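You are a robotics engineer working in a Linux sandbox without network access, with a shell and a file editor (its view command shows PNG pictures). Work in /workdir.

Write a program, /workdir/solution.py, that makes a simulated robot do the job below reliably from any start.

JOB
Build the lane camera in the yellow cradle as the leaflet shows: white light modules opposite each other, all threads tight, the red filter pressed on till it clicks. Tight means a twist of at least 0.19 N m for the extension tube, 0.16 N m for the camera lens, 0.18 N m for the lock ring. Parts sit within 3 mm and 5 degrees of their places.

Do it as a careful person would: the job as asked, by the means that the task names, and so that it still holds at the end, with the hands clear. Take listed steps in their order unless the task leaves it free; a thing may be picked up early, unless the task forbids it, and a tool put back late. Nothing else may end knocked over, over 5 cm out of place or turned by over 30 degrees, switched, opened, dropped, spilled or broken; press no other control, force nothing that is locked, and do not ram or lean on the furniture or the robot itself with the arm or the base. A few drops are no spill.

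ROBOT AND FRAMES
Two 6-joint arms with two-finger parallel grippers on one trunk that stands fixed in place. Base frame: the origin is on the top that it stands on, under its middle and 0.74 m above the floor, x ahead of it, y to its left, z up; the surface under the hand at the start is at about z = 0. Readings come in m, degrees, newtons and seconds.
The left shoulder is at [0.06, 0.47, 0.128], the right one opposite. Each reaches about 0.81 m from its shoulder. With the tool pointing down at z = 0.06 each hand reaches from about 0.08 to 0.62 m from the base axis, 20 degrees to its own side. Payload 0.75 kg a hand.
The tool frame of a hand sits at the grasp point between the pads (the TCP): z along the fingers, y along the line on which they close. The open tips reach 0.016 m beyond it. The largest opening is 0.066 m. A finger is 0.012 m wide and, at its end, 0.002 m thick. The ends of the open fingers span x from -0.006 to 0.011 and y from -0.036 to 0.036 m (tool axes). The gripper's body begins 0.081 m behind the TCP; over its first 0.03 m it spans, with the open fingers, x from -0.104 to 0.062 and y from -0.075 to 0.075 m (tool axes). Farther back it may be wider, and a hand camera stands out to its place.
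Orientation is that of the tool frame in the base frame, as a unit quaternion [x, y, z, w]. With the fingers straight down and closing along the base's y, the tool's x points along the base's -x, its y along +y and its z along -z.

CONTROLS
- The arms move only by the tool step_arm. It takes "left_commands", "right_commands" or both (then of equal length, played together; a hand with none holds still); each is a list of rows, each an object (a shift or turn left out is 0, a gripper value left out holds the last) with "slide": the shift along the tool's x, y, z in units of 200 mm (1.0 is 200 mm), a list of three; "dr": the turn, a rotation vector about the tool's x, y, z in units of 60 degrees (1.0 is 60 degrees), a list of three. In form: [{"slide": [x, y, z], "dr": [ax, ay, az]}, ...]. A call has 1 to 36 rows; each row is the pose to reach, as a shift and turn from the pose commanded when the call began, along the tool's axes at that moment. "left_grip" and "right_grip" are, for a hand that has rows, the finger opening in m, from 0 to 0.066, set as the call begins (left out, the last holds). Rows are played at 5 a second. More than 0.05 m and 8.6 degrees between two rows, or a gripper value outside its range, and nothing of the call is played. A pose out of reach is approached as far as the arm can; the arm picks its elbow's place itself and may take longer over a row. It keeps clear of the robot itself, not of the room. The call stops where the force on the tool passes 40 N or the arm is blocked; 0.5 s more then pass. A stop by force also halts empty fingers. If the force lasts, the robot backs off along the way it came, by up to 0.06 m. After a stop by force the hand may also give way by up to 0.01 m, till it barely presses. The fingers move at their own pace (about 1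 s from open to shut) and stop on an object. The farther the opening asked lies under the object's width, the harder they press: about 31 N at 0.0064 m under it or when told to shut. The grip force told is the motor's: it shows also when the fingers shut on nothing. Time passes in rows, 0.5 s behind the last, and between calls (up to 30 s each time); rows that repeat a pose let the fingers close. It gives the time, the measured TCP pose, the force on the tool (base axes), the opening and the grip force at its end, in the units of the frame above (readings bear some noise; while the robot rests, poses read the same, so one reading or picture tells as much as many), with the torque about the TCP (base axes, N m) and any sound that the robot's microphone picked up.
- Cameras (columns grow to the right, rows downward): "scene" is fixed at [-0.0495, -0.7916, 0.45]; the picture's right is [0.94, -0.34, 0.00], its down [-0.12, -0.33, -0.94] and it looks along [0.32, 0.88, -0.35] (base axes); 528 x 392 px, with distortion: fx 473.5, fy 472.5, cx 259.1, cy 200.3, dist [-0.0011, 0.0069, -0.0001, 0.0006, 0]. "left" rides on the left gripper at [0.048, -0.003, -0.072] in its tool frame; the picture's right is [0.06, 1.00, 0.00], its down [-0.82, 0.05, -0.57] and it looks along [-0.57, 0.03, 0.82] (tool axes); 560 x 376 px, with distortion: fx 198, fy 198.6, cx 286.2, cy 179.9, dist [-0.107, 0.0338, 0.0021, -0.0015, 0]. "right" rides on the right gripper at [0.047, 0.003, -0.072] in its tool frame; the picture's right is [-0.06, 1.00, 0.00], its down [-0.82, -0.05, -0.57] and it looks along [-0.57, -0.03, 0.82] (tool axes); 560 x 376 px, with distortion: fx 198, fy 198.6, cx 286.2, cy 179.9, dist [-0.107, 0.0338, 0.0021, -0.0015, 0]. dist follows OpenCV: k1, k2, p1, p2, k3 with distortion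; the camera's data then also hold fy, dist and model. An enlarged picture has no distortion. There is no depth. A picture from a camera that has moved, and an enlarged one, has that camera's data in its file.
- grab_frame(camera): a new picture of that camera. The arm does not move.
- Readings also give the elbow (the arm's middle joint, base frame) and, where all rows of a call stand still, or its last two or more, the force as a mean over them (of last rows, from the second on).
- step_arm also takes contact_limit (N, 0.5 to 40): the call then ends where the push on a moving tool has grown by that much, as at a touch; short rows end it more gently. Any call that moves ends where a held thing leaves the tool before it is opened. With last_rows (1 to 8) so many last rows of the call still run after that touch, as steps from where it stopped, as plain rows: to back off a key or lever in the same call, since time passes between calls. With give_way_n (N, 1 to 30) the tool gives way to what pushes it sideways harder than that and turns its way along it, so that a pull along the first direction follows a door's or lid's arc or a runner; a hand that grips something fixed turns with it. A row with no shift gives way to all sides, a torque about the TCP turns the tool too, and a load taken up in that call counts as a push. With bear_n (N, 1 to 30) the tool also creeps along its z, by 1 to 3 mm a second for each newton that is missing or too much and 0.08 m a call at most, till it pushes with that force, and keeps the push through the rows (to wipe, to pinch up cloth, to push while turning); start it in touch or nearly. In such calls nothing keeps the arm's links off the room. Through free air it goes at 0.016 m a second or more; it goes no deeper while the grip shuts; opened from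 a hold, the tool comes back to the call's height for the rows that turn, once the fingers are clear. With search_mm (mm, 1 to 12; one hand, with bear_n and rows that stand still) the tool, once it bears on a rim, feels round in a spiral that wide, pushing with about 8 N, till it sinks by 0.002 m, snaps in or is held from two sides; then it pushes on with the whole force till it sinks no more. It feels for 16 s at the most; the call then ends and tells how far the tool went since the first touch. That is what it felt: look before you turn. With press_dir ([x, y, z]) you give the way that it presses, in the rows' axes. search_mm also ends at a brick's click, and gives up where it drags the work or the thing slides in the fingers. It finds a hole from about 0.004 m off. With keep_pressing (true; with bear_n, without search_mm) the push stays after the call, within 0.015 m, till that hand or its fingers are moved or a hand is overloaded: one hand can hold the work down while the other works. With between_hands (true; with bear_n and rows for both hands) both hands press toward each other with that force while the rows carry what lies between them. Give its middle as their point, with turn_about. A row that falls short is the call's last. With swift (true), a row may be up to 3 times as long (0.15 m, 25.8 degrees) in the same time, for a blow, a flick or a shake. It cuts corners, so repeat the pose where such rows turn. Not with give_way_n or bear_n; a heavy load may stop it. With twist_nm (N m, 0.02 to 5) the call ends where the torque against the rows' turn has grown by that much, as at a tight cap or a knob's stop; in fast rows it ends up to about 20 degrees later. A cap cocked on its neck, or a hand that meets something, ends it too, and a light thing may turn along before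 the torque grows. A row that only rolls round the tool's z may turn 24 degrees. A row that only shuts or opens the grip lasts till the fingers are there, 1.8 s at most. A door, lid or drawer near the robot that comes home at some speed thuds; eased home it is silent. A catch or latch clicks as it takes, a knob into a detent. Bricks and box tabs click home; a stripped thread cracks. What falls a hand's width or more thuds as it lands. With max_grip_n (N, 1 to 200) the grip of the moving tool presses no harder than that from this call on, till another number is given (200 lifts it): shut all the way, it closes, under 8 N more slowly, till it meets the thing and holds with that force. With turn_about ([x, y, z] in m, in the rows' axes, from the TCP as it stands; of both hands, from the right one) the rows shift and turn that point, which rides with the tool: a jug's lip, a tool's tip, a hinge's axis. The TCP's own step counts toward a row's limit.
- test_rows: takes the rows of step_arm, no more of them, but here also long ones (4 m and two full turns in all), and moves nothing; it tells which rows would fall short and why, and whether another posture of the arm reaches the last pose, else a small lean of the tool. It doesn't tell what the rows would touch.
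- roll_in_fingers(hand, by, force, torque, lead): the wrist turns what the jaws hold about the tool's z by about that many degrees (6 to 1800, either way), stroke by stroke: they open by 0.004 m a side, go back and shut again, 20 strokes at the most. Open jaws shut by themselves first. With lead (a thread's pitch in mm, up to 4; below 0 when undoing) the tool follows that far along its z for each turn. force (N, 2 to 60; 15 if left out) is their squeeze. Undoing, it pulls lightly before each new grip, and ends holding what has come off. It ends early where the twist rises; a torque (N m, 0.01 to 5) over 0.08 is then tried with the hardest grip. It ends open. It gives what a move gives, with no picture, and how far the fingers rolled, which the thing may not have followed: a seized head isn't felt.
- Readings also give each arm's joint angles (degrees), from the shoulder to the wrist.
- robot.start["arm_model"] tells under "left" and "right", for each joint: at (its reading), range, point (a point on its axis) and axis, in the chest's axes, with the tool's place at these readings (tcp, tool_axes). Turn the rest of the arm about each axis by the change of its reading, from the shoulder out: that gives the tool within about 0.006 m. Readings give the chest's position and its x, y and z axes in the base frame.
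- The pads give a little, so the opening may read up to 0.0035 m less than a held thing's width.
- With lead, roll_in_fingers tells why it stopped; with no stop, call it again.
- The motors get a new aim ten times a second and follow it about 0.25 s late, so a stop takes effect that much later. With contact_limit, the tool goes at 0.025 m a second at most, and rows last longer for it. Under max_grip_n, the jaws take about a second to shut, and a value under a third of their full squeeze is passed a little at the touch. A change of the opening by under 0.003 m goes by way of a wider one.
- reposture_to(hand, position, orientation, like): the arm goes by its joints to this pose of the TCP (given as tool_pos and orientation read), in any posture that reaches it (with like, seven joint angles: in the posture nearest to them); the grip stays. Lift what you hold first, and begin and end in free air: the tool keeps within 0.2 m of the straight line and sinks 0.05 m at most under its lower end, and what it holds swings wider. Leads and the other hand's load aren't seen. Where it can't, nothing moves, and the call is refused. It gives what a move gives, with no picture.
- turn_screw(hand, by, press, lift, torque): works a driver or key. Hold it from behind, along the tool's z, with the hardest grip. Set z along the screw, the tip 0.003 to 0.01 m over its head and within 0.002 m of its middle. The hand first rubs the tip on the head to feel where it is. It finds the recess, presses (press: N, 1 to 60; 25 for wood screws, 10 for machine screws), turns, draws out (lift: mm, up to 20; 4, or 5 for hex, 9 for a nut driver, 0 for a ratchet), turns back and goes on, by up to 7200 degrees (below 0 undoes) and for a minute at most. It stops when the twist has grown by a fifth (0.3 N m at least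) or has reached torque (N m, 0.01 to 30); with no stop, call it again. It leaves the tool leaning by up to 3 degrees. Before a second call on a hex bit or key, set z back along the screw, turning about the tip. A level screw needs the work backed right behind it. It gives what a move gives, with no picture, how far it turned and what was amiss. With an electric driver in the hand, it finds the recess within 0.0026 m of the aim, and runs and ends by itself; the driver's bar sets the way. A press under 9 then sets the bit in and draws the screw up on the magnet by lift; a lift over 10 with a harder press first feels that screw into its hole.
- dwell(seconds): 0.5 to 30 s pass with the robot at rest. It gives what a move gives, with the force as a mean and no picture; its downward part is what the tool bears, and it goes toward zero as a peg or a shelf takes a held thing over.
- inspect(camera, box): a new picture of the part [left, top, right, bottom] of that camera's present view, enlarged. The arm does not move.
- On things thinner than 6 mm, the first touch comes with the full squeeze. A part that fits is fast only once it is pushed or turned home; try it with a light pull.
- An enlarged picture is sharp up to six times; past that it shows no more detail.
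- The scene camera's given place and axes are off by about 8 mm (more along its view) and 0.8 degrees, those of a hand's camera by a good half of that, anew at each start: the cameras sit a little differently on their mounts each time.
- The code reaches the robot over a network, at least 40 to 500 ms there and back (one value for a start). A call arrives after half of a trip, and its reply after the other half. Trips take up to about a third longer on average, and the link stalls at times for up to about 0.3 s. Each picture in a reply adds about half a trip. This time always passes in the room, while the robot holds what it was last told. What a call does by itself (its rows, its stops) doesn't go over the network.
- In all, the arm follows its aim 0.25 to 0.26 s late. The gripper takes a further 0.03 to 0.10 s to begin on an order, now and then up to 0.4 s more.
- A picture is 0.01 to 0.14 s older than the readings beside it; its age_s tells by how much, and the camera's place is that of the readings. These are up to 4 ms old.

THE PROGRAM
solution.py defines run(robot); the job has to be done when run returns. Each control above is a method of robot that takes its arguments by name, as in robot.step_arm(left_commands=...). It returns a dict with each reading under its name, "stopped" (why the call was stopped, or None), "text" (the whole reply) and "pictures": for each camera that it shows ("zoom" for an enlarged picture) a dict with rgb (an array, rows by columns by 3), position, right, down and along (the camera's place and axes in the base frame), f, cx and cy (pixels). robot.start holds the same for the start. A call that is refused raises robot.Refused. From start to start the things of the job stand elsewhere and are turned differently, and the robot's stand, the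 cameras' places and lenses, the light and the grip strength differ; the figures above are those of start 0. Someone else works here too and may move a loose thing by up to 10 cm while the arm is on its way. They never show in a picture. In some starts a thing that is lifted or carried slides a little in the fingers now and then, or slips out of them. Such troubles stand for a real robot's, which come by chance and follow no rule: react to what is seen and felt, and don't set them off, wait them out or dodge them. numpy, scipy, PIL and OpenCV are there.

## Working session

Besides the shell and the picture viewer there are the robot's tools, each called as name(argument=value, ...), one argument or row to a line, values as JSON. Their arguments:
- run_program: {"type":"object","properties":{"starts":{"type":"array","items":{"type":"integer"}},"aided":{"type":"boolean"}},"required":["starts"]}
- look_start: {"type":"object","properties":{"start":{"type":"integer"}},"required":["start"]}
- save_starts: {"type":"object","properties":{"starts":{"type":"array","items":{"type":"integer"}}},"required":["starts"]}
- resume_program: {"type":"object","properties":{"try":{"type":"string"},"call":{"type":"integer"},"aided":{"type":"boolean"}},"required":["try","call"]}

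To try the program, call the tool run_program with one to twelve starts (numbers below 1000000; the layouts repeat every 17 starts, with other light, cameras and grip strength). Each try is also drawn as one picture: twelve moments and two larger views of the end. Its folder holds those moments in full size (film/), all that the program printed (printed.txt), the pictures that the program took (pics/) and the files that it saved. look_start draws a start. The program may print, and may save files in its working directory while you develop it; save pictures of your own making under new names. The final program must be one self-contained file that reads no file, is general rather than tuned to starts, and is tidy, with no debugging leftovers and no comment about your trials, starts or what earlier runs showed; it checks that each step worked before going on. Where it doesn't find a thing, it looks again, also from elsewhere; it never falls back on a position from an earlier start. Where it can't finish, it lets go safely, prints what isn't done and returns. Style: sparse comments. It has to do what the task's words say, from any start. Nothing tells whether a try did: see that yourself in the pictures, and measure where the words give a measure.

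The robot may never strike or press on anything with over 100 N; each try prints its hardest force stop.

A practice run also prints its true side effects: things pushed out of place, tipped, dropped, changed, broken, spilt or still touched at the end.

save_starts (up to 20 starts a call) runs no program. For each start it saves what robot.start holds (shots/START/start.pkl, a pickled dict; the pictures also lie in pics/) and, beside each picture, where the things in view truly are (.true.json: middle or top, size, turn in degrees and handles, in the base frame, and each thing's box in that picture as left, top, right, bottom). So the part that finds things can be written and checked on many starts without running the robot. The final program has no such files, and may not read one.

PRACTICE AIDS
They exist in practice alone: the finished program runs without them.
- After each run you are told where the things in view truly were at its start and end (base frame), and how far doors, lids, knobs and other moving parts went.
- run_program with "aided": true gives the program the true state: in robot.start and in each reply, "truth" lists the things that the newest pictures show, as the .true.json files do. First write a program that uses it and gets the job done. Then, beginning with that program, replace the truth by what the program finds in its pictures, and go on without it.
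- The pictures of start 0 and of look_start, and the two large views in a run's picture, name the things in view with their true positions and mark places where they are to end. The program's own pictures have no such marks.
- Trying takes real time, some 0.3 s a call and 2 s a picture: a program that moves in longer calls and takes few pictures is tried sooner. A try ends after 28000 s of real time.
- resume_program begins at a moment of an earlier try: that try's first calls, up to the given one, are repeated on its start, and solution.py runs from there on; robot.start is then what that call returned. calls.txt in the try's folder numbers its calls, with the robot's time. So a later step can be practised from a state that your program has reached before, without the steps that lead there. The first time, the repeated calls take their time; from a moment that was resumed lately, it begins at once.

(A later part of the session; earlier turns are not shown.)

```bash
cd /workdir && ls && wc -l src/*.py && cat src/a_vision.py
```

```text
an1.py
an2.py
an3.py
an4.py
an5.py
an6.py
an7.py
an8.py
an9.py
an_id.py
dbg.py
dev.py
exp_fine.py
exp_grip.py
exp_job.py
exp_kin.py
exp_lag.py
exp_survey.py
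fake.py
geo.py
geo2.py
kin.py
mk.py
mont.py
pics
runs
shots
show.sh
solution.py
src
start0
tmp
  352 src/a_vision.py
   45 src/b_kin.py
  101 src/c_parts.py
  124 src/d_world.py
  180 src/e_arm.py
  138 src/f_plan.py
  177 src/g_spot.py
  131 src/h_bench.py
  205 src/i_job.py
 1453 total
from collections import namedtuple

import cv2
import numpy as np
from scipy import ndimage
from scipy.spatial.transform import Rotation as Rot

MM = 1e-3
UP = np.array([0.0, 0.0, 1.0])


def unit(v):
    return v / np.maximum(np.linalg.norm(v, axis=-1, keepdims=True), 1e-12)


def wrap(a, period=2 * np.pi):
    return (a + period / 2) % period - period / 2


def expm(w):
    return cv2.Rodrigues(np.asarray(w, float))[0]


def logm(R):
    return Rot.from_matrix(R).as_rotvec()


def rotz(a):
    return expm([0, 0, a])


def align(a, b):
    """The least rotation that takes the unit vector a to b."""
    axis = np.cross(a, b)
    return expm(unit(axis) * np.arctan2(np.linalg.norm(axis), a @ b))


def bearing(v):
    return np.arctan2(v[1], v[0])


def frame(p=(0, 0, 0), R=None):
    T = np.eye(4)
    T[:3, 3] = p
    if R is not None:
        T[:3, :3] = R
    return T


def inv(T):
    return frame(-T[:3, :3].T @ T[:3, 3], T[:3, :3].T)


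def apply(T, X):
    return X @ T[:3, :3].T + T[:3, 3]


def nudge(T, d):
    """Shift a pose by d[:3] and turn it by d[3:] about its own origin, in the outer axes."""
    return frame(T[:3, 3] + d[:3], expm(d[3:]) @ T[:3, :3])


def diff(A, B):
    return np.r_[A[:3, 3] - B[:3, 3], logm(A[:3, :3] @ B[:3, :3].T)]


class View:
    """A picture with its lens; T is the camera's pose in the frame that is worked in."""

    def __init__(self, pic):
        self.rgb = pic['rgb']
        self.h, self.w = self.rgb.shape[:2]
        self.f = np.array([pic['f'], pic.get('fy', pic['f'])])
        self.c = np.array([pic['cx'], pic['cy']])
        self.dist = np.array(pic.get('dist', np.zeros(5)), float)
        axes = np.array([pic['right'], pic['down'], pic['along']]).T
        self.read = frame(pic['position'], Rot.from_matrix(axes).as_matrix())
        self.T = self.read.copy()
        self.img = cv2.GaussianBlur(np.sqrt(self.rgb.astype(np.float32) + 8), (0, 0), 0.7)
        self.clear, self.fields = np.ones((self.h, self.w), bool), {}

    def project(self, X):
        c = (X - self.T[:3, 3]) @ self.T[:3, :3]
        z = np.maximum(c[..., 2], 1e-3)
        x, y = c[..., 0] / z, c[..., 1] / z
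        k1, k2, p1, p2, _ = self.dist
        if k1:
            r2 = np.minimum(x * x + y * y, 9)
            g = 1 + k1 * r2 + k2 * r2 * r2
            x, y = (x * g + 2 * p1 * x * y + p2 * (r2 + 2 * x * x), y * g + p1 * (r2 + 2 * y * y) + 2 * p2 * x * y)
        return np.stack([x, y], -1) * self.f + self.c

    def rays(self, uv):
        uv = np.asarray(uv, float)
        K = np.array([[self.f[0], 0, self.c[0]], [0, self.f[1], self.c[1]], [0, 0, 1]])
        stop = (cv2.TERM_CRITERIA_COUNT, 30, 0)
        n = cv2.undistortPointsIter(uv.reshape(-1, 1, 2), K, self.dist, None, None, stop).reshape(-1, 2)
        return (unit(np.c_[n, np.ones(len(n))]) @ self.T[:3, :3].T).reshape(uv.shape[:-1] + (3,))

    def on_plane(self, uv, z):
        d = self.rays(uv)
        return self.T[:3, 3] + d * ((z - self.T[2, 3]) / np.minimum(d[..., 2:], -1e-3))

    def sees(self, uv, margin=2):
        u, v = uv[..., 0], uv[..., 1]
        ok = (u > margin) & (v > margin) & (u < self.w - 1 - margin) & (v < self.h - 1 - margin)
        return ok & self.at(self.clear, uv)

    def at(self, img, uv):
        return img[np.clip(uv[..., 1] + 0.5, 0, self.h - 1).astype(int), np.clip(uv[..., 0] + 0.5, 0, self.w - 1).astype(int)]

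    def hull(self, X, grow=0):
        """The pixels within the outline of the points X, grown by so many pixels."""
        mask = np.zeros((self.h, self.w), np.uint8)
        if ((X - self.T[:3, 3]) @ self.T[:3, 2]).min() > 0.005:
            corners = cv2.convexHull(np.round(self.project(X)).clip(-5000, 5000).astype(np.int32))
            cv2.fillConvexPoly(mask, corners, 1)
            cv2.polylines(mask, [corners], True, 1, 2 * int(grow) + 1)
        return mask > 0

    def sample(self, img, uv):
        flat = uv.reshape(-1, 2).astype(np.float32)
        n = len(flat)
        flat = np.pad(flat, ((0, -n % 256), (0, 0))).reshape(-1, 256, 2)
        out = cv2.remap(img, flat, None, cv2.INTER_LINEAR, borderMode=cv2.BORDER_REPLICATE)
        return out.reshape((-1,) + img.shape[2:])[:n].reshape(uv.shape[:-1] + img.shape[2:])

    def scale(self, X):
        """Pixels for each metre at X."""
        return self.f[0] / max((X - self.T[:3, 3]) @ self.T[:3, 2], 0.02)


class Shape:
    """A part as the edges that show on it and the solids that hide them; sizes are given in mm."""

    def __init__(self, fold=0):
        self.fold = fold  # how often it repeats in a turn; 0 if it is round
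        self.points, self.tangents = np.zeros((0, 3)), np.zeros((0, 3))
        self.sides, self.tubes, self.boxes, self.glass = [], [], [], []

    def _add(self, points, tangents):
        self.points = np.vstack([self.points, points * MM])
        self.tangents = np.vstack([self.tangents, tangents])
        self.middle = (self.points.min(0) + self.points.max(0)) / 2
        self.radius = np.linalg.norm(self.points - self.middle, axis=1).max()
        return self

    def circle(self, r, z, at=(0, 0), n=60):
        a = (np.arange(n) + 0.5) * 2 * np.pi / n
        c, s = np.cos(a), np.sin(a)
        return self._add(np.c_[at[0] + r * c, at[1] + r * s, np.full(n, z)], np.c_[-s, c, 0 * a])

    def line(self, a, b, n=16):
        a, b = np.array(a, float), np.array(b, float)
        t = np.linspace(0.1, 0.9, n)[:, None]
        return self._add(a + t * (b - a), np.tile(unit(b - a), (n, 1)))

    def rect(self, hx, hy, z, n=16):
        c = [(hx, hy, z), (-hx, hy, z), (-hx, -hy, z), (hx, -hy, z)]
        for i in range(4):
            self.line(c[i - 1], c[i], n)
        return self

    def tube(self, r_in, r_out, z0, z1, side=0):
        self.tubes.append(np.array([r_in, r_out, z0, z1]) * MM)
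        if side:
            self.sides.append((r_out * MM, z0 * MM, z1 * MM, side))
        return self

    def box(self, lo, hi):
        self.boxes.append(np.array([lo, hi]) * MM)
        return self

    def pane(self, r, z0, z1):
        self.glass.append(np.array([0, r, z0, z1]) * MM)
        return self

    def distance(self, P):
        """How far the points P lie outside the part, taken as having no holes."""
        rho, z = np.hypot(P[:, 0], P[:, 1]), P[:, 2]
        gaps = [np.c_[rho - r, np.maximum(z0 - z, z - z1)] for _, r, z0, z1 in self.tubes + self.glass]
        gaps += [np.maximum(lo - P, P - hi) for lo, hi in self.boxes]
        return np.min([np.linalg.norm(np.maximum(g, 0), axis=1) + np.minimum(g.max(1), 0) for g in gaps], axis=0)

    def outline(self, eye):
        """Edge points and tangents for a camera at eye, in the part's frame."""
        P, D = [self.points], [self.tangents]
        rho = np.hypot(eye[0], eye[1])
        for r, z0, z1, n in self.sides:
            for sign in (1, -1):
                a = bearing(eye) + sign * np.arccos(min(r / max(rho, 1e-6), 1))
                P.append(np.c_[np.full(n, r * np.cos(a)), np.full(n, r * np.sin(a)),
                               z0 + (z1 - z0) * np.linspace(0.12, 0.88, n)])
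                D.append(np.tile(UP, (n, 1)))
        return np.vstack(P), np.vstack(D)

    def hides(self, P, eye, slack=0.25 * MM):
        """Which of the points P lie behind this part as seen from eye."""
        d = eye - P
        d = np.where(np.abs(d) < 1e-9, 1e-9, d)
        hit = np.zeros(len(P), bool)
        a, b, c = (d[:, :2] ** 2).sum(1), (P[:, :2] * d[:, :2]).sum(1), (P[:, :2] ** 2).sum(1)
        for r_in, r_out, z0, z1 in self.tubes:
            ta, tb = (z0 + slack - P[:, 2]) / d[:, 2], (z1 - slack - P[:, 2]) / d[:, 2]
            t0, t1 = np.maximum(np.minimum(ta, tb), 0), np.minimum(np.maximum(ta, tb), 1)
            tm = np.clip(-b / a, t0, np.maximum(t0, t1))
            near = a * tm * tm + 2 * b * tm + c
            far = np.maximum(a * t0 * t0 + 2 * b * t0, a * t1 * t1 + 2 * b * t1) + c
            hit |= (t1 > t0) & (near < (r_out - slack) ** 2) & (far > (r_in + slack if r_in else 0) ** 2)
        for lo, hi in self.boxes:
            ta, tb = (lo + slack - P) / d, (hi - slack - P) / d
            hit |= np.minimum(np.maximum(ta, tb).min(1), 1) > np.maximum(np.minimum(ta, tb).max(1), 0)
        return hit


def visible_edges(view, shape, T, others=()):
    """The shape's edges that the view should show: points, pixels and pixel normals."""
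    eye = view.T[:3, 3]
    local = apply(inv(T), eye)
    P, D = shape.outline(local)
    ok = ~shape.hides(P, local)
    X = apply(T, P)
    for other, To in others:
        back = inv(To)
        ok &= ~other.hides(apply(back, X), apply(back, eye), -0.7 * MM)
    uv = view.project(X)
    t = view.project(X + D @ T[:3, :3].T * 1e-4) - uv
    ok &= view.sees(uv) & ((X - eye) @ view.T[:3, 2] > 0.02)
    return X[ok], uv[ok], unit(t[ok])[:, ::-1] * [1, -1]


def find_edges(view, uv, normals, reach):
    """Offset along each normal to the likeliest edge within reach pixels, and its weight."""
    n = int(np.ceil(reach)) + 2
    s = np.arange(-n, n + 1.0)
    along = normals[:, ::-1] * [1, -1]
    at = uv[:, None, None] + s[:, None, None] * normals[:, None, None] \
        + np.array([-1.5, 0, 1.5])[:, None] * along[:, None, None]
    colour = view.sample(view.img, at).mean(2)
    g = np.linalg.norm(colour[:, 2:] - colour[:, :-2], axis=-1)
    mid = g[:, 1:-1]
    worth = np.where((mid >= g[:, :-2]) & (mid >= g[:, 2:]), mid / (mid + 1.2), 0) * np.exp(-(s[2:-2] / reach) ** 2)
    k = worth.argmax(1)
    i = np.arange(len(uv))
    lo, peak, hi = g[i, k], g[i, k + 1], g[i, k + 2]
    offset = s[2:-2][k] + np.clip(0.5 * (lo - hi) / np.minimum(lo - 2 * peak + hi, -1e-6), -0.5, 0.5)
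    return offset, np.where(worth[i, k] > 0, np.clip((peak - 0.2) / 0.6, 0, 1), 0)


def edge_rows(view, X, uv, normals, pivot):
    """How the edge offsets change when the points shift and turn about pivot."""
    J = np.stack([((view.project(X + e * 1e-4) - uv) * normals).sum(1) * 1e4 for e in np.eye(3)], 1)
    return np.c_[J, np.cross(X - pivot, J)]


def edge_field(view, shrink):
    """Edge direction (as a doubled angle) times edge strength, at a reduced size."""
    if shrink not in view.fields:
        img = cv2.resize(view.img, None, fx=shrink, fy=shrink, interpolation=cv2.INTER_AREA)
        gx, gy = (cv2.Sobel(img, cv2.CV_32F, *d, ksize=3, scale=0.25) for d in ((1, 0), (0, 1)))
        xx, yy, xy = (gx * gx).sum(2), (gy * gy).sum(2), (gx * gy).sum(2)
        field = np.dstack([xx - yy, 2 * xy]) / (xx + yy + 0.8 ** 2)[..., None]
        view.fields[shrink] = cv2.GaussianBlur(field, (0, 0), 0.6)
    return view.fields[shrink]


def search(view, shape, poses, radius, others=(), grain=MM, within=None):
    """The score of the pose that matches best after a level shift within radius, and that shifted pose."""
    scale = view.scale(apply(poses[0], shape.middle))
    shrink = min(1.0, max(round(1 / (scale * grain), 2), 0.05))
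    n = int(radius * scale * shrink) + 1
    field = edge_field(view, shrink)
    if within is not None:
        small = cv2.resize(within.astype(np.uint8) * 255, field.shape[1::-1], interpolation=cv2.INTER_AREA)
        field = field * (cv2.dilate(small, np.ones((5, 5))) > 0)[..., None]
    field = cv2.copyMakeBorder(field, n, n, n, n, cv2.BORDER_CONSTANT)
    best, move = (-1.0, poses[0]), np.zeros(2)
    for T in poses:
        _, uv, normals = visible_edges(view, shape, T, others)
        if len(uv) < 20:
            continue
        px = np.round((uv + 0.5) * shrink - 0.5).astype(int).clip(0, np.array(field.shape[1::-1]) - 2 * n - 1)
        lo, hi = px.min(0), px.max(0) + 1
        stencil = np.zeros((hi[1] - lo[1], hi[0] - lo[0], 2), np.float32)
        doubled = np.c_[normals[:, 0] ** 2 - normals[:, 1] ** 2, 2 * normals[:, 0] * normals[:, 1]]
        np.add.at(stencil, (px[:, 1] - lo[1], px[:, 0] - lo[0]), doubled / len(uv))
        scores = cv2.matchTemplate(field[lo[1]:hi[1] + 2 * n, lo[0]:hi[0] + 2 * n], stencil, cv2.TM_CCORR)
        _, score, _, at = cv2.minMaxLoc(scores)
        if score > best[0]:
            best, move = (score, T), (np.array(at) - n) / shrink
    middle = apply(best[1], shape.middle)
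    return best[0], frame(view.on_plane(view.project(middle) + move, middle[2]) - middle) @ best[1]


def turned(shape, T, w):
    """T turned about the shape's middle by the rotation vector w."""
    middle = apply(T, shape.middle)
    return frame(middle, expm(w)) @ frame(-middle) @ T


def edge_terms(view, shape, T, reach, others=()):
    """Normal equations of the edge fit for a nudge of T, and the share of edges that are met."""
    X, uv, normals = visible_edges(view, shape, T, others)
    if len(X) < 12:
        return np.zeros((6, 6)), np.zeros(6), 0.0
    scale = view.scale(X.mean(0))
    span = max(reach * scale, 2.0)
    offset, weight = find_edges(view, uv, normals, span)
    noise = np.hypot(0.3, 0.15 * MM * scale)
    met = np.mean(weight * np.exp(-0.5 * (offset / (2 * noise)) ** 2))
    weight = weight / (1 + (offset / (0.4 * span)) ** 2) ** 2 / noise ** 2 * min(1.0, 40 / len(X))
    J = edge_rows(view, X, uv, normals, T[:3, 3])
    return J.T @ (J * weight[:, None]), J.T @ (weight * offset), met


def fit(view, shape, T, prior, S, others=(), grain=MM):
    """Refine T on the picture's edges, held to prior with covariance S. Gives pose, information and match."""
    W = np.linalg.inv(S)
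    for reach in np.r_[np.geomspace(2 * grain, MM, 3 + int(grain / MM)), np.array([0.7, 0.7, 0.5, 0.5, 0.5]) * MM]:
        H, g, met = edge_terms(view, shape, T, reach, others)
        T = nudge(T, np.linalg.solve(H + W, g + W @ diff(prior, T)))
    return T, H, met


def locate(view, shape, T, S, others=()):
    """Fit a shape whose expected pose T has covariance S, searching first if that is wide."""
    if len(visible_edges(view, shape, T, others)[0]) < 20:
        return T, np.zeros((6, 6)), 0.0
    middle, size = apply(T, shape.middle), shape.radius
    G = np.c_[np.eye(3), np.cross(middle - T[:3, 3], np.eye(3))]
    sight = middle - view.T[:3, 3]
    ray, C = unit(sight), G @ S @ G.T
    across = np.eye(3) - np.outer(ray, ray)
    wide = np.sqrt(np.linalg.eigvalsh(across @ C @ across)[-1])
    if wide < 0.8 * MM:
        return fit(view, shape, T, T, S, others)
    grain = max(MM, size / 40) if wide > 5 * MM else MM

    def steps(sigma, step, most):
        n = min(int(2.5 * sigma / step), most)
        return np.arange(-n, n + 1) * step
    axis = T[:3, 2] if shape.fold else np.linalg.eigh(across_axis(T, S))[1][:, -1]
    poses = [turned(shape, frame(sight * k) @ T, axis * a)
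             for k in steps(np.sqrt(ray @ C @ ray) / np.linalg.norm(sight), grain / size, 3)
             for a in steps(np.sqrt(axis @ S[3:, 3:] @ axis), 1.5 * grain / size, 10)]
    return fit(view, shape, search(view, shape, poses, 3.5 * wide + MM, others, grain)[1], T, S, others, grain)


def across_axis(T, S):
    """The covariance of the turns that tip the axis of T."""
    across = np.eye(3) - np.outer(T[:3, 2], T[:3, 2])
    return across @ S[3:, 3:] @ across
```

```bash
cd /workdir && cat src/b_kin.py src/c_parts.py
```

```text
class Chain:
    """Kinematics of one arm from the robot's own arm model."""
    USED = [0, 1, 3, 4, 5, 6]

    def __init__(self, start, side):
        m = start['arm_model'][side]
        chest = frame(start['chest position'], np.array(start['chest axes']).T)
        self.at = np.radians(m['at'])[self.USED]
        self.range = np.radians(m['range'])[self.USED]
        self.point = apply(chest, np.array(m['point'])[self.USED])
        self.axis = unit(np.array(m['axis'])[self.USED] @ chest[:3, :3].T)
        self.tool = chest @ frame(m['tcp'], Rot.from_matrix(np.array(m['tool_axes']).T).as_matrix())

    def forward(self, q):
        """Tool pose, and a point and the direction of each joint's axis."""
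        T, points, axes = np.eye(4), np.zeros((6, 3)), np.zeros((6, 3))
        for i in range(6):
            points[i], axes[i] = apply(T, self.point[i]), T[:3, :3] @ self.axis[i]
            R = expm(self.axis[i] * (q[i] - self.at[i]))
            T = T @ frame(self.point[i] - R @ self.point[i], R)
        return T @ self.tool, points, axes

    def jacobian(self, q):
        T, points, axes = self.forward(q)
        return T, np.vstack([np.cross(axes, T[:3, 3] - points).T, axes.T])

    def inverse(self, goal, q):
        """Joint angles near q that reach goal, and the miss that remains."""
        weight = np.array([1, 1, 1, 0.2, 0.2, 0.2])
        for _ in range(40):
            T, J = self.jacobian(q)
            e = diff(goal, T) * weight
            if np.linalg.norm(e) < 1e-6:
                break
            J = J * weight[:, None]
            dq = J.T @ np.linalg.solve(J @ J.T + 1e-5 * np.eye(6), e)
            q = np.clip(q + dq * min(1, 0.4 / np.abs(dq).max()), self.range[:, 0], self.range[:, 1])
        return q, np.linalg.norm(e)


def down(p, yaw, pitch=0.0):
    """Tool pose at p, fingers down, its camera looking towards yaw; pitch tips the fingers that way."""
    return frame(p, rotz(yaw) @ expm([0, -pitch, 0]) @ np.diag([-1.0, 1.0, -1.0]))


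def cradle_shape():
    s = Shape(2).rect(45, 60, 8, 24).rect(32, 32, 28.2).rect(32, 32, 8).rect(22.8, 22.8, 8)
    for x in (-1, 1):
        for y in (-1, 1):
            s.circle(4.9, 9.2, (33.1 * x, 49.3 * y), 16).line([32 * x, 32 * y, 8], [32 * x, 32 * y, 28], 6)
    for lo, hi in (([-32, -32], [-23, 32]), ([23, -32], [32, 32]), ([-32, -32], [32, -23]), ([-32, 23], [32, 32])):
        s.box(lo + [0], hi + [27])
    return s.box([-45, -60, 0], [45, 60, 8])


def body_shape():
    s = Shape(4).rect(22, 22, 46.2).rect(22, 22, 0).circle(17.4, 52).circle(13.05, 52).circle(17.4, 46.2)
    for x in (-22, 22):
        for y in (-22, 22):
            s.line([x, y, 0], [x, y, 46], 10)
    return s.box([-22, -22, 0], [22, 22, 46.2]).tube(13, 17.4, 46, 52)


POCKETS = [(38.65 * np.cos(k * np.pi / 3), 38.65 * np.sin(k * np.pi / 3)) for k in range(6)]


def housing_shape():
    s = Shape(6).circle(54, 13.7, n=100).circle(54, 0, n=100).circle(22.9, 28).circle(15.55, 28).circle(22.9, 13.7)
    for at in POCKETS:
        s.circle(10.4, 13.7, at, 30)
    return s.tube(15.5, 54, 0, 13.7).tube(15.5, 22.9, 0, 28)


def module_shape():
    return Shape().circle(10, 19.1).circle(7.8, 20.1).circle(4.8, 20.3).circle(10, 0).tube(0, 10, 0, 19.2, 10)


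def holder_shape(hx, hy, z, r, holes):
    s = Shape(2).rect(hx, hy, z, 40).box([-hx, -hy, 0], [hx, hy, z])
    for at in holes:
        s.circle(r, z, at, 20)
    return s


SHAPES = {
    'module holder': holder_shape(44, 70, 9, 11.5, [(x, y) for x in (-25, 25) for y in (-50, 0, 50)]),
    'optics holder': holder_shape(32, 108, 10, 14, [(0, -74), (0, 0), (0, 74)]),
    'cradle': cradle_shape(),
    'body': body_shape(),
    'tube': Shape().circle(16.9, 23).circle(13.9, 23).circle(10.25, 17.4).circle(17, 5.2)
    .tube(13.9, 16.9, 5.2, 23, 6).tube(10.25, 17, 5.2, 17.4),
    'lens': Shape().circle(15, 88).circle(11.1, 88).circle(15, 82.8).circle(21, 31).circle(21, 5.5).circle(19.9, 19.1)
    .circle(12.5, 0).tube(0, 15, 31, 88, 20).tube(0, 21, 5.5, 16, 5).tube(0, 21, 22, 31, 5).tube(0, 12.5, 0, 5.5),
    'housing': housing_shape(),
    'red': module_shape(),
    'white': module_shape(),
    'cover': Shape().circle(54, 3.5, n=100).circle(50.5, 3.5, n=100).circle(23.9, 15).circle(16.4, 15)
    .circle(23.9, 3.5).circle(16.4, 0).tube(16.4, 23.9, 0, 15).pane(54, 0, 3.5),
    'ring': Shape().circle(21.85, 13).circle(15.7, 13).circle(15.8, 0).circle(22, 0).tube(15.8, 22, 0, 13, 5),
    'filter': Shape().circle(15.7, 17).circle(12.5, 15.9).circle(16, 5.5).tube(0, 16, 5.5, 15.8, 5),
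}

# All in mm. height; the finger tips' height over the foot, half the width held there, and the height that is held
# when the part lies; the part that it goes on, its foot's height on that one, and how far it slides home.
Part = namedtuple('Part', 'name height tips half waist base seat entry')
PARTS = {
    'body': Part('camera body', 52, 28, 22, 28, 'cradle', 8, 20.2),
    'tube': Part('extension tube', 23, 9, 17, 13, 'body', 47, 5),
    'lens': Part('camera lens', 88, 10, 21, 27, 'tube', 17.5, 5.5),
    'housing': Part('ring light housing', 28, 16.5, 22.9, 20, 'lens', 31, 57),
    'white': Part('white light module', 22.5, 12.5, 10, 12, 'housing', 5, 8.7),
    'red': Part('red light module', 22.5, 12.5, 10, 12, 'housing', 5, 8.7),
    'cover': Part('window cover', 15, 6, 23.9, 9, 'housing', 28, 29),
    'ring': Part('lock ring', 13, 3, 22, 6.5, 'cover', 15, 14),
    'filter': Part('red filter', 17, 8, 16, 11, 'lens', 82.5, 6.5),
}
ORDER = ['body', 'tube', 'lens', 'housing'] + 2 * ['white'] + 4 * ['red'] + ['cover', 'ring', 'filter']
TIGHT = {'tube': 0.19, 'lens': 0.16, 'ring': 0.18}


def finger_edges(width):
    """The straight edges of both fingers, in the tool's frame."""
    s = Shape()
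    for side in (-1, 1):
        near, far, up = np.array([[7.85, -0.05, 15.6], [-1.2, -0.1, 15.5], [-12.4, 3.0, -15]]) + [0, width * 500, 0]
        s.line(near * [1, side, 1], far * [1, side, 1], 12).line(far * [1, side, 1], up * [1, side, 1], 24)
    return s


def finger_hull(width, side, steps=2):
    """Points round one finger, from its tip to its root."""
    tip = np.array([[x, y, 15.6] for x in (-1.2, 3.3, 7.9) for y in (0, 1.5)])
    root = np.array([[x, y, -45] for x in (-24, 3, 30) for y in (3, 24)])
    t = np.linspace(0, 1, steps)[:, None, None]
    return (((tip + t * (root - tip)).reshape(-1, 3) + [0, width * 500, 0]) * [1, side, 1]) * MM


def hand_cloud(width):
    """Points on the gripper in the tool's frame, and the room that each one needs."""
    fingers = np.vstack([finger_hull(width, side, 9) for side in (-1, 1)])
    blocks = [((-22, 0, 22), np.linspace(-75, 75, 7), (-70, -95)), ((45, 66), (-14, 14), (-66, -92)),
              ((-108, -70, -35), (-26, 0, 26), (-97, -140)), ((-32, 32), (-32, 32), (-120, -160, -200))]
    body = np.array([(x, y, z) for xs, ys, zs in blocks for x in xs for y in ys for z in zs]) * MM
    return np.vstack([fingers, body]), np.r_[1 * MM + (0.0156 - fingers[:, 2]) * 0.06, np.full(len(body), 9 * MM)]
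```

```bash
cd /workdir && cat src/d_world.py src/e_arm.py
```

```text
def lever(r):
    """Carries a shift and turn over to a point that lies r away on the same body."""
    A = np.eye(6)
    A[:3, 3:] = np.cross(r, np.eye(3))
    return A


def both(R):
    return np.kron(np.eye(2), R)


def spread(mm, degrees):
    """Six standard deviations from those of the shift and of the turn."""
    return np.r_[np.broadcast_to(mm, 3) * MM, np.radians(np.broadcast_to(degrees, 3))]


class Item:
    """A thing on the bench. Its pose is kept in the frame of the hand or the part that holds it, if any."""

    def __init__(self, kind, world):
        self.kind, self.shape, self.world = kind, SHAPES[kind], world
        self.span = world.allot(spread(1, 1))
        self.local, self.holder, self.lost = np.eye(4), None, True

    def pose(self):
        return self.local if self.holder is None else self.holder.pose() @ self.local

    T = property(pose)

    @property
    def p(self):
        return self.T[:3, 3]

    @property
    def fitted(self):
        return isinstance(self.holder, Item)

    def points(self):
        return apply(self.T, self.shape.points)

    def rows(self):
        """How the pose in the base frame depends on the state."""
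        A = np.zeros((6, len(self.world.P)))
        if self.holder is None:
            A[:, self.span] = np.eye(6)
            return A
        base = self.holder.pose()
        A[:, self.span] = both(base[:3, :3])
        return A + lever(self.p - base[:3, 3]) @ self.holder.rows()


class World:
    """One Kalman filter over the errors of both arms, the poses of all things and the sizes they seem to have."""
    MODEL_ERROR = np.diag(spread((0.12, 0.12, 0.2), 0.3) ** 2)

    def __init__(self):
        self.P = np.zeros((0, 0))
        self.arms, self.sizes = [], dict.fromkeys(SHAPES, 0.0)
        self.allot(np.full(len(SHAPES), 0.008))
        self.items = [Item(kind, self) for kind in ['cradle', 'module holder', 'optics holder'] + ORDER]

    def allot(self, sigma):
        n = len(self.P)
        self.P = np.pad(self.P, (0, len(sigma)))
        self.P[n:, n:] = np.diag(np.square(sigma))
        return slice(n, len(self.P))

    def known(self):
        return [item for item in self.items if not item.lost]

    def near(self, p, without=None):
        return [(o.shape, o.T) for o in self.known() if o is not without and np.linalg.norm(o.p - p) < 0.17]

    def assign(self, item, T, sigma, rows=None, holder=None):
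        """Give the item a new pose, whose error is rows times the state's error plus sigma."""
        rows = np.zeros((6, len(self.P))) if rows is None else rows
        cross = rows @ self.P
        own = cross @ rows.T + np.diag(np.square(sigma))
        self.P[item.span], self.P[:, item.span] = cross, cross.T
        self.P[item.span, item.span] = own
        item.local, item.holder, item.lost = T, holder, False

    def loosen(self, item, sigma):
        self.P[item.span, item.span] += np.diag(np.square(sigma))

    def correct(self, A, S, H, change):
        """Take in a fit that moved the quantity A x (covariance S) by change, with information H."""
        gain = self.P @ A.T
        dx = gain @ np.linalg.solve(S, change)
        self.P -= gain @ np.linalg.solve(np.eye(len(S)) + H @ S, H) @ gain.T
        self.P = (self.P + self.P.T) / 2
        for kind, d in zip(SHAPES, dx):
            self.sizes[kind] += d
        for arm in self.arms:
            arm.errors += dx[arm.span]
        for item in self.items:
            item.local = nudge(item.local, dx[item.span])

    def doubt(self, arm, view, T, rows):
        """How the pose T, as the arm's camera sees it, depends on the state, and its covariance."""
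        sight = T[:3, 3] - view.T[:3, 3]
        A = rows - lever(sight) @ arm.camera_rows()
        depth = np.r_[0.003 * sight, 0, 0, 0]
        return A, A @ self.P @ A.T + self.MODEL_ERROR + np.outer(depth, depth)

    def measure(self, arm, view, shape, T, rows, others=(), need=0.5, start=None):
        """Find a shape expected at T in the arm's picture and learn from it. Gives the match."""
        A, S = self.doubt(arm, view, T, rows)
        found, H, met = locate(view, shape, T, S, others) if start is None else fit(view, shape, start, T, S, others)
        change = diff(found, T)
        if change @ np.linalg.solve(S, change) > 45:
            return min(met, need - 0.01)
        if met >= need:
            self.correct(A, S, H, change)
            view.T = arm.camera()
        return met

    def see(self, arm, view, item, start=None, need=0.5):
        sight, rows = item.p - view.T[:3, 3], item.rows()
        rows[:3, list(SHAPES).index(item.kind)] = sight
        T = frame(sight * self.sizes[item.kind]) @ item.T
        return self.measure(arm, view, item.shape, T, rows, self.near(item.p, item), need, start)


class Arm:
    """One arm, steered by where its tool is believed to be rather than by where it reads."""
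    FRICTION = np.radians([0.08, 0.45, 0.33, 0.15, 0.17, 0.15])
    WANDER = spread(0.9, 0.2)
    # Joint offsets, the stand, the camera's mount, and what the rest does not explain nearby.
    PRIOR = np.r_[np.radians([1.2, 1.2, 1.2, 2.2, 1.5, 1.5]), spread(3, 0.6), spread((4, 4, 5), 0.5), WANDER]

    def __init__(self, robot, side, world):
        self.robot, self.side, self.world = robot, side, world
        self.chain = Chain(robot.start, side)
        self.shoulder = self.chain.point[1]
        self.whole = View(robot.start['pictures'][side])
        self.nominal_mount = inv(self.chain.tool) @ self.whole.read
        self.errors, self.span = np.zeros(24), world.allot(self.PRIOR)
        self.q, self.pictured, self.lean = self.chain.at, self.chain.at, np.zeros(6)
        self.held = None
        self.note(robot.start)
        world.arms.append(self)

    def stand(self):
        return nudge(frame(self.shoulder), self.errors[6:12]) @ frame(-self.shoulder)

    def pose(self, q=None):
        T = self.chain.forward((self.q if q is None else q) + self.errors[:6])[0]
        return nudge(self.stand() @ T, self.errors[18:])

    def mount(self):
        return nudge(self.nominal_mount, self.errors[12:18])

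    def camera(self):
        return self.pose() @ self.mount()

    def rows(self):
        T, J = self.chain.jacobian(self.q + self.errors[:6])
        A = np.zeros((6, len(self.world.P)))
        A[:, self.span] = np.c_[J, lever(T[:3, 3] - self.shoulder), np.zeros((6, 6)), np.eye(6)]
        return A

    def camera_rows(self):
        R = self.pose()[:3, :3]
        A = lever(R @ self.mount()[:3, 3]) @ self.rows()
        A[:, self.span.start + 12:self.span.start + 18] = both(R)
        return A

    def solve(self, T, q=None):
        """Joint readings at which the tool truly stands at T, and the miss that remains."""
        goal = inv(self.stand()) @ nudge(T, -self.errors[18:])
        q, miss = self.chain.inverse(goal, (self.q if q is None else q) + self.errors[:6])
        return q - self.errors[:6], miss

    def note(self, reply):
        read = frame(reply[self.side + '_tool_pos'], Rot.from_quat(reply[self.side + '_orientation']).as_matrix())
        self.q = self.chain.inverse(read, np.radians(reply[self.side + '_joint angles'])[Chain.USED])[0]
        self.width = reply[self.side + '_width']
        self.reply, self.skew = reply, None
        return reply

    def picture(self, box=None):
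        if box is None:
            view = View(self.robot.grab_frame(camera=self.side)['pictures'][self.side])
        else:
            view = View(self.robot.inspect(camera=self.side, box=[int(b) for b in box])['pictures']['zoom'])
        read = view.read @ inv(self.nominal_mount)
        if self.skew is None:
            self.skew = frame(self.reply[self.side + '_tool_pos'] - read[:3, 3])
        self.q = self.chain.inverse(self.skew @ read, self.q)[0]
        keep = np.exp(-np.linalg.norm((self.q - self.pictured) * [1, 1, 1, 0.6, 0.6, 0.4]))
        near, P = slice(self.span.start + 18, self.span.stop), self.world.P
        P[near] *= keep
        P[:, near] *= keep
        P[near, near] += (1 - keep ** 2) * np.diag(self.WANDER ** 2)
        self.errors[18:] *= keep
        self.pictured = self.q
        view.T = self.camera()
        return view

    def posture(self, T):
        """The natural joint readings for the tool pose T, or None if it is out of reach."""
        def bearings(pose):
            wrist = apply(pose, np.array([0, 0, -0.2])) - self.shoulder
            return np.array([np.arctan2(wrist[1], wrist[0]), np.arctan2(-pose[0, 1], pose[1, 1])])
        if self.stretch(T) > 0.62:
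            return None
        swing, yaw = wrap(bearings(T) - bearings(self.chain.tool))
        q = self.chain.at.copy()
        q[0] += swing * np.sign(self.chain.axis[0, 2])
        q[5] = wrap(q[5] + (yaw - swing) * np.sign(self.chain.axis[5, 2]))
        q, miss = self.solve(T, q)
        room = np.minimum(q - self.chain.range[:, 0], self.chain.range[:, 1] - q)
        return q if miss < 1e-4 and room.min() > np.radians(5) and q[4] > np.radians(12) else None

    def stretch(self, T):
        return np.linalg.norm(apply(T, np.array([0, 0, -0.2])) - self.shoulder)

    def rows_for(self, path, lean):
        back = inv(self.chain.forward(self.q + self.lean * self.FRICTION)[0])
        steps = [back @ self.chain.forward(q + s * self.FRICTION)[0] for q, s in zip(path, lean)]
        return [{'slide': (d[:3, 3] / 0.2).tolist(), 'dr': (logm(d[:3, :3]) / np.radians(60)).tolist()} for d in steps]

    def play(self, path, grip=None, **options):
        """Pass through the joint positions in path, leading each joint by its friction."""
        lean, anchor, leans = self.lean, self.q, []
        for q in path:
            moved = np.abs(q - anchor) > self.FRICTION + np.radians(0.1)
            lean = np.where(moved, np.sign(q - anchor), lean)
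            anchor = np.where(moved | ((q - anchor) * lean > 0), q, anchor)
            leans.append(lean)
        if grip is not None:
            options[self.side + '_grip'] = float(np.clip(grip, 0, 0.066))
        reply = self.robot.step_arm(**{self.side + '_commands': self.rows_for(path, leans)}, **options)
        self.lean = lean
        return self.note(reply)

    def spaced(self, corners, step):
        """Joint positions from the present one through the corners, at most step apart at the tool."""
        path = [self.q]
        for q in corners:
            start = path[-1]
            turn = np.abs(q - start)
            size = max(np.linalg.norm(diff(self.pose(q), self.pose(start))[:3]) / step, turn[0] * 0.55 / step,
                       (turn[3] + abs(q[0] - start[0] - q[5] + start[5]) + abs((q - start)[[1, 2, 4]].sum())) / 0.125)
            path += list(np.linspace(start, q, int(size) + 2)[1:])
        return path[1:]

    def follow(self, path, **options):
        for i in range(0, len(path), 36):
            reply = self.play(path[i:i + 36], **options)
            if reply['stopped']:
                break
        return reply

    def shift(self, d, step=8 * MM, **options):
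        """Move straight by d from where the tool stands."""
        here, path = self.pose(), [self.q]
        n = min(int(np.linalg.norm(d) / step) + 1, 36)
        for k in range(1, n + 1):
            path.append(self.solve(frame(np.multiply(d, k / n)) @ here, path[-1])[0])
        return self.play(path[1:], **options)

    def grip(self, width, rows=1, **options):
        return self.play([self.q] * rows, grip=width, **options)

    def settle(self, goal, within=0.6 * MM, tries=4):
        """Come down on goal with every joint running the way it does in a descent, until it is met."""
        q = self.solve(goal)[0]
        up = self.solve(frame(0.006 * UP) @ goal, q)[0] - q
        up = np.where(up < 0, -1, 1) * np.maximum(np.abs(up), 3.2 * self.FRICTION)
        for k in range(tries):
            e = diff(goal, self.pose())
            if k and np.hypot(*e[:2]) < within and abs(e[2]) < 3 * within:
                break
            self.play(self.spaced([q + up], 0.02) + [q + up, q + up / 2, q])
        return diff(goal, self.pose())

    def look(self, points=None):
        """A picture, enlarged round the points if any are given, with the fingers masked out."""
        box = None
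        if points is not None:
            self.whole.T = self.camera()
            uv = self.whole.project(points)
            size = np.array([self.whole.w, self.whole.h])
            half = size / 2 * np.clip(((np.ptp(uv, axis=0) + 24) / size).max(), 1 / 5, 1)
            middle = np.clip((uv.min(0) + uv.max(0)) / 2, half, size - half)
            box = np.r_[middle - half, middle + half] if half[0] < 0.4 * size[0] else None
        view = self.picture(box)
        for side in (-1, 1):
            view.clear &= ~view.hull(apply(self.pose(), finger_hull(self.width, side, 5)), view.f[0] / 120 + 1)
        return view

    def find_fingers(self):
        """Learn where the camera sits on the hand from the finger edges at several openings."""
        met = []
        for width in (0.03, 0.055, 0.012):
            self.grip(width, 2)
            view = self.picture([190, 100, 380, 228])
            rows = self.rows()
            met.append(self.world.measure(self, view, finger_edges(self.width), self.pose(), rows, need=0.45))
        return met
```

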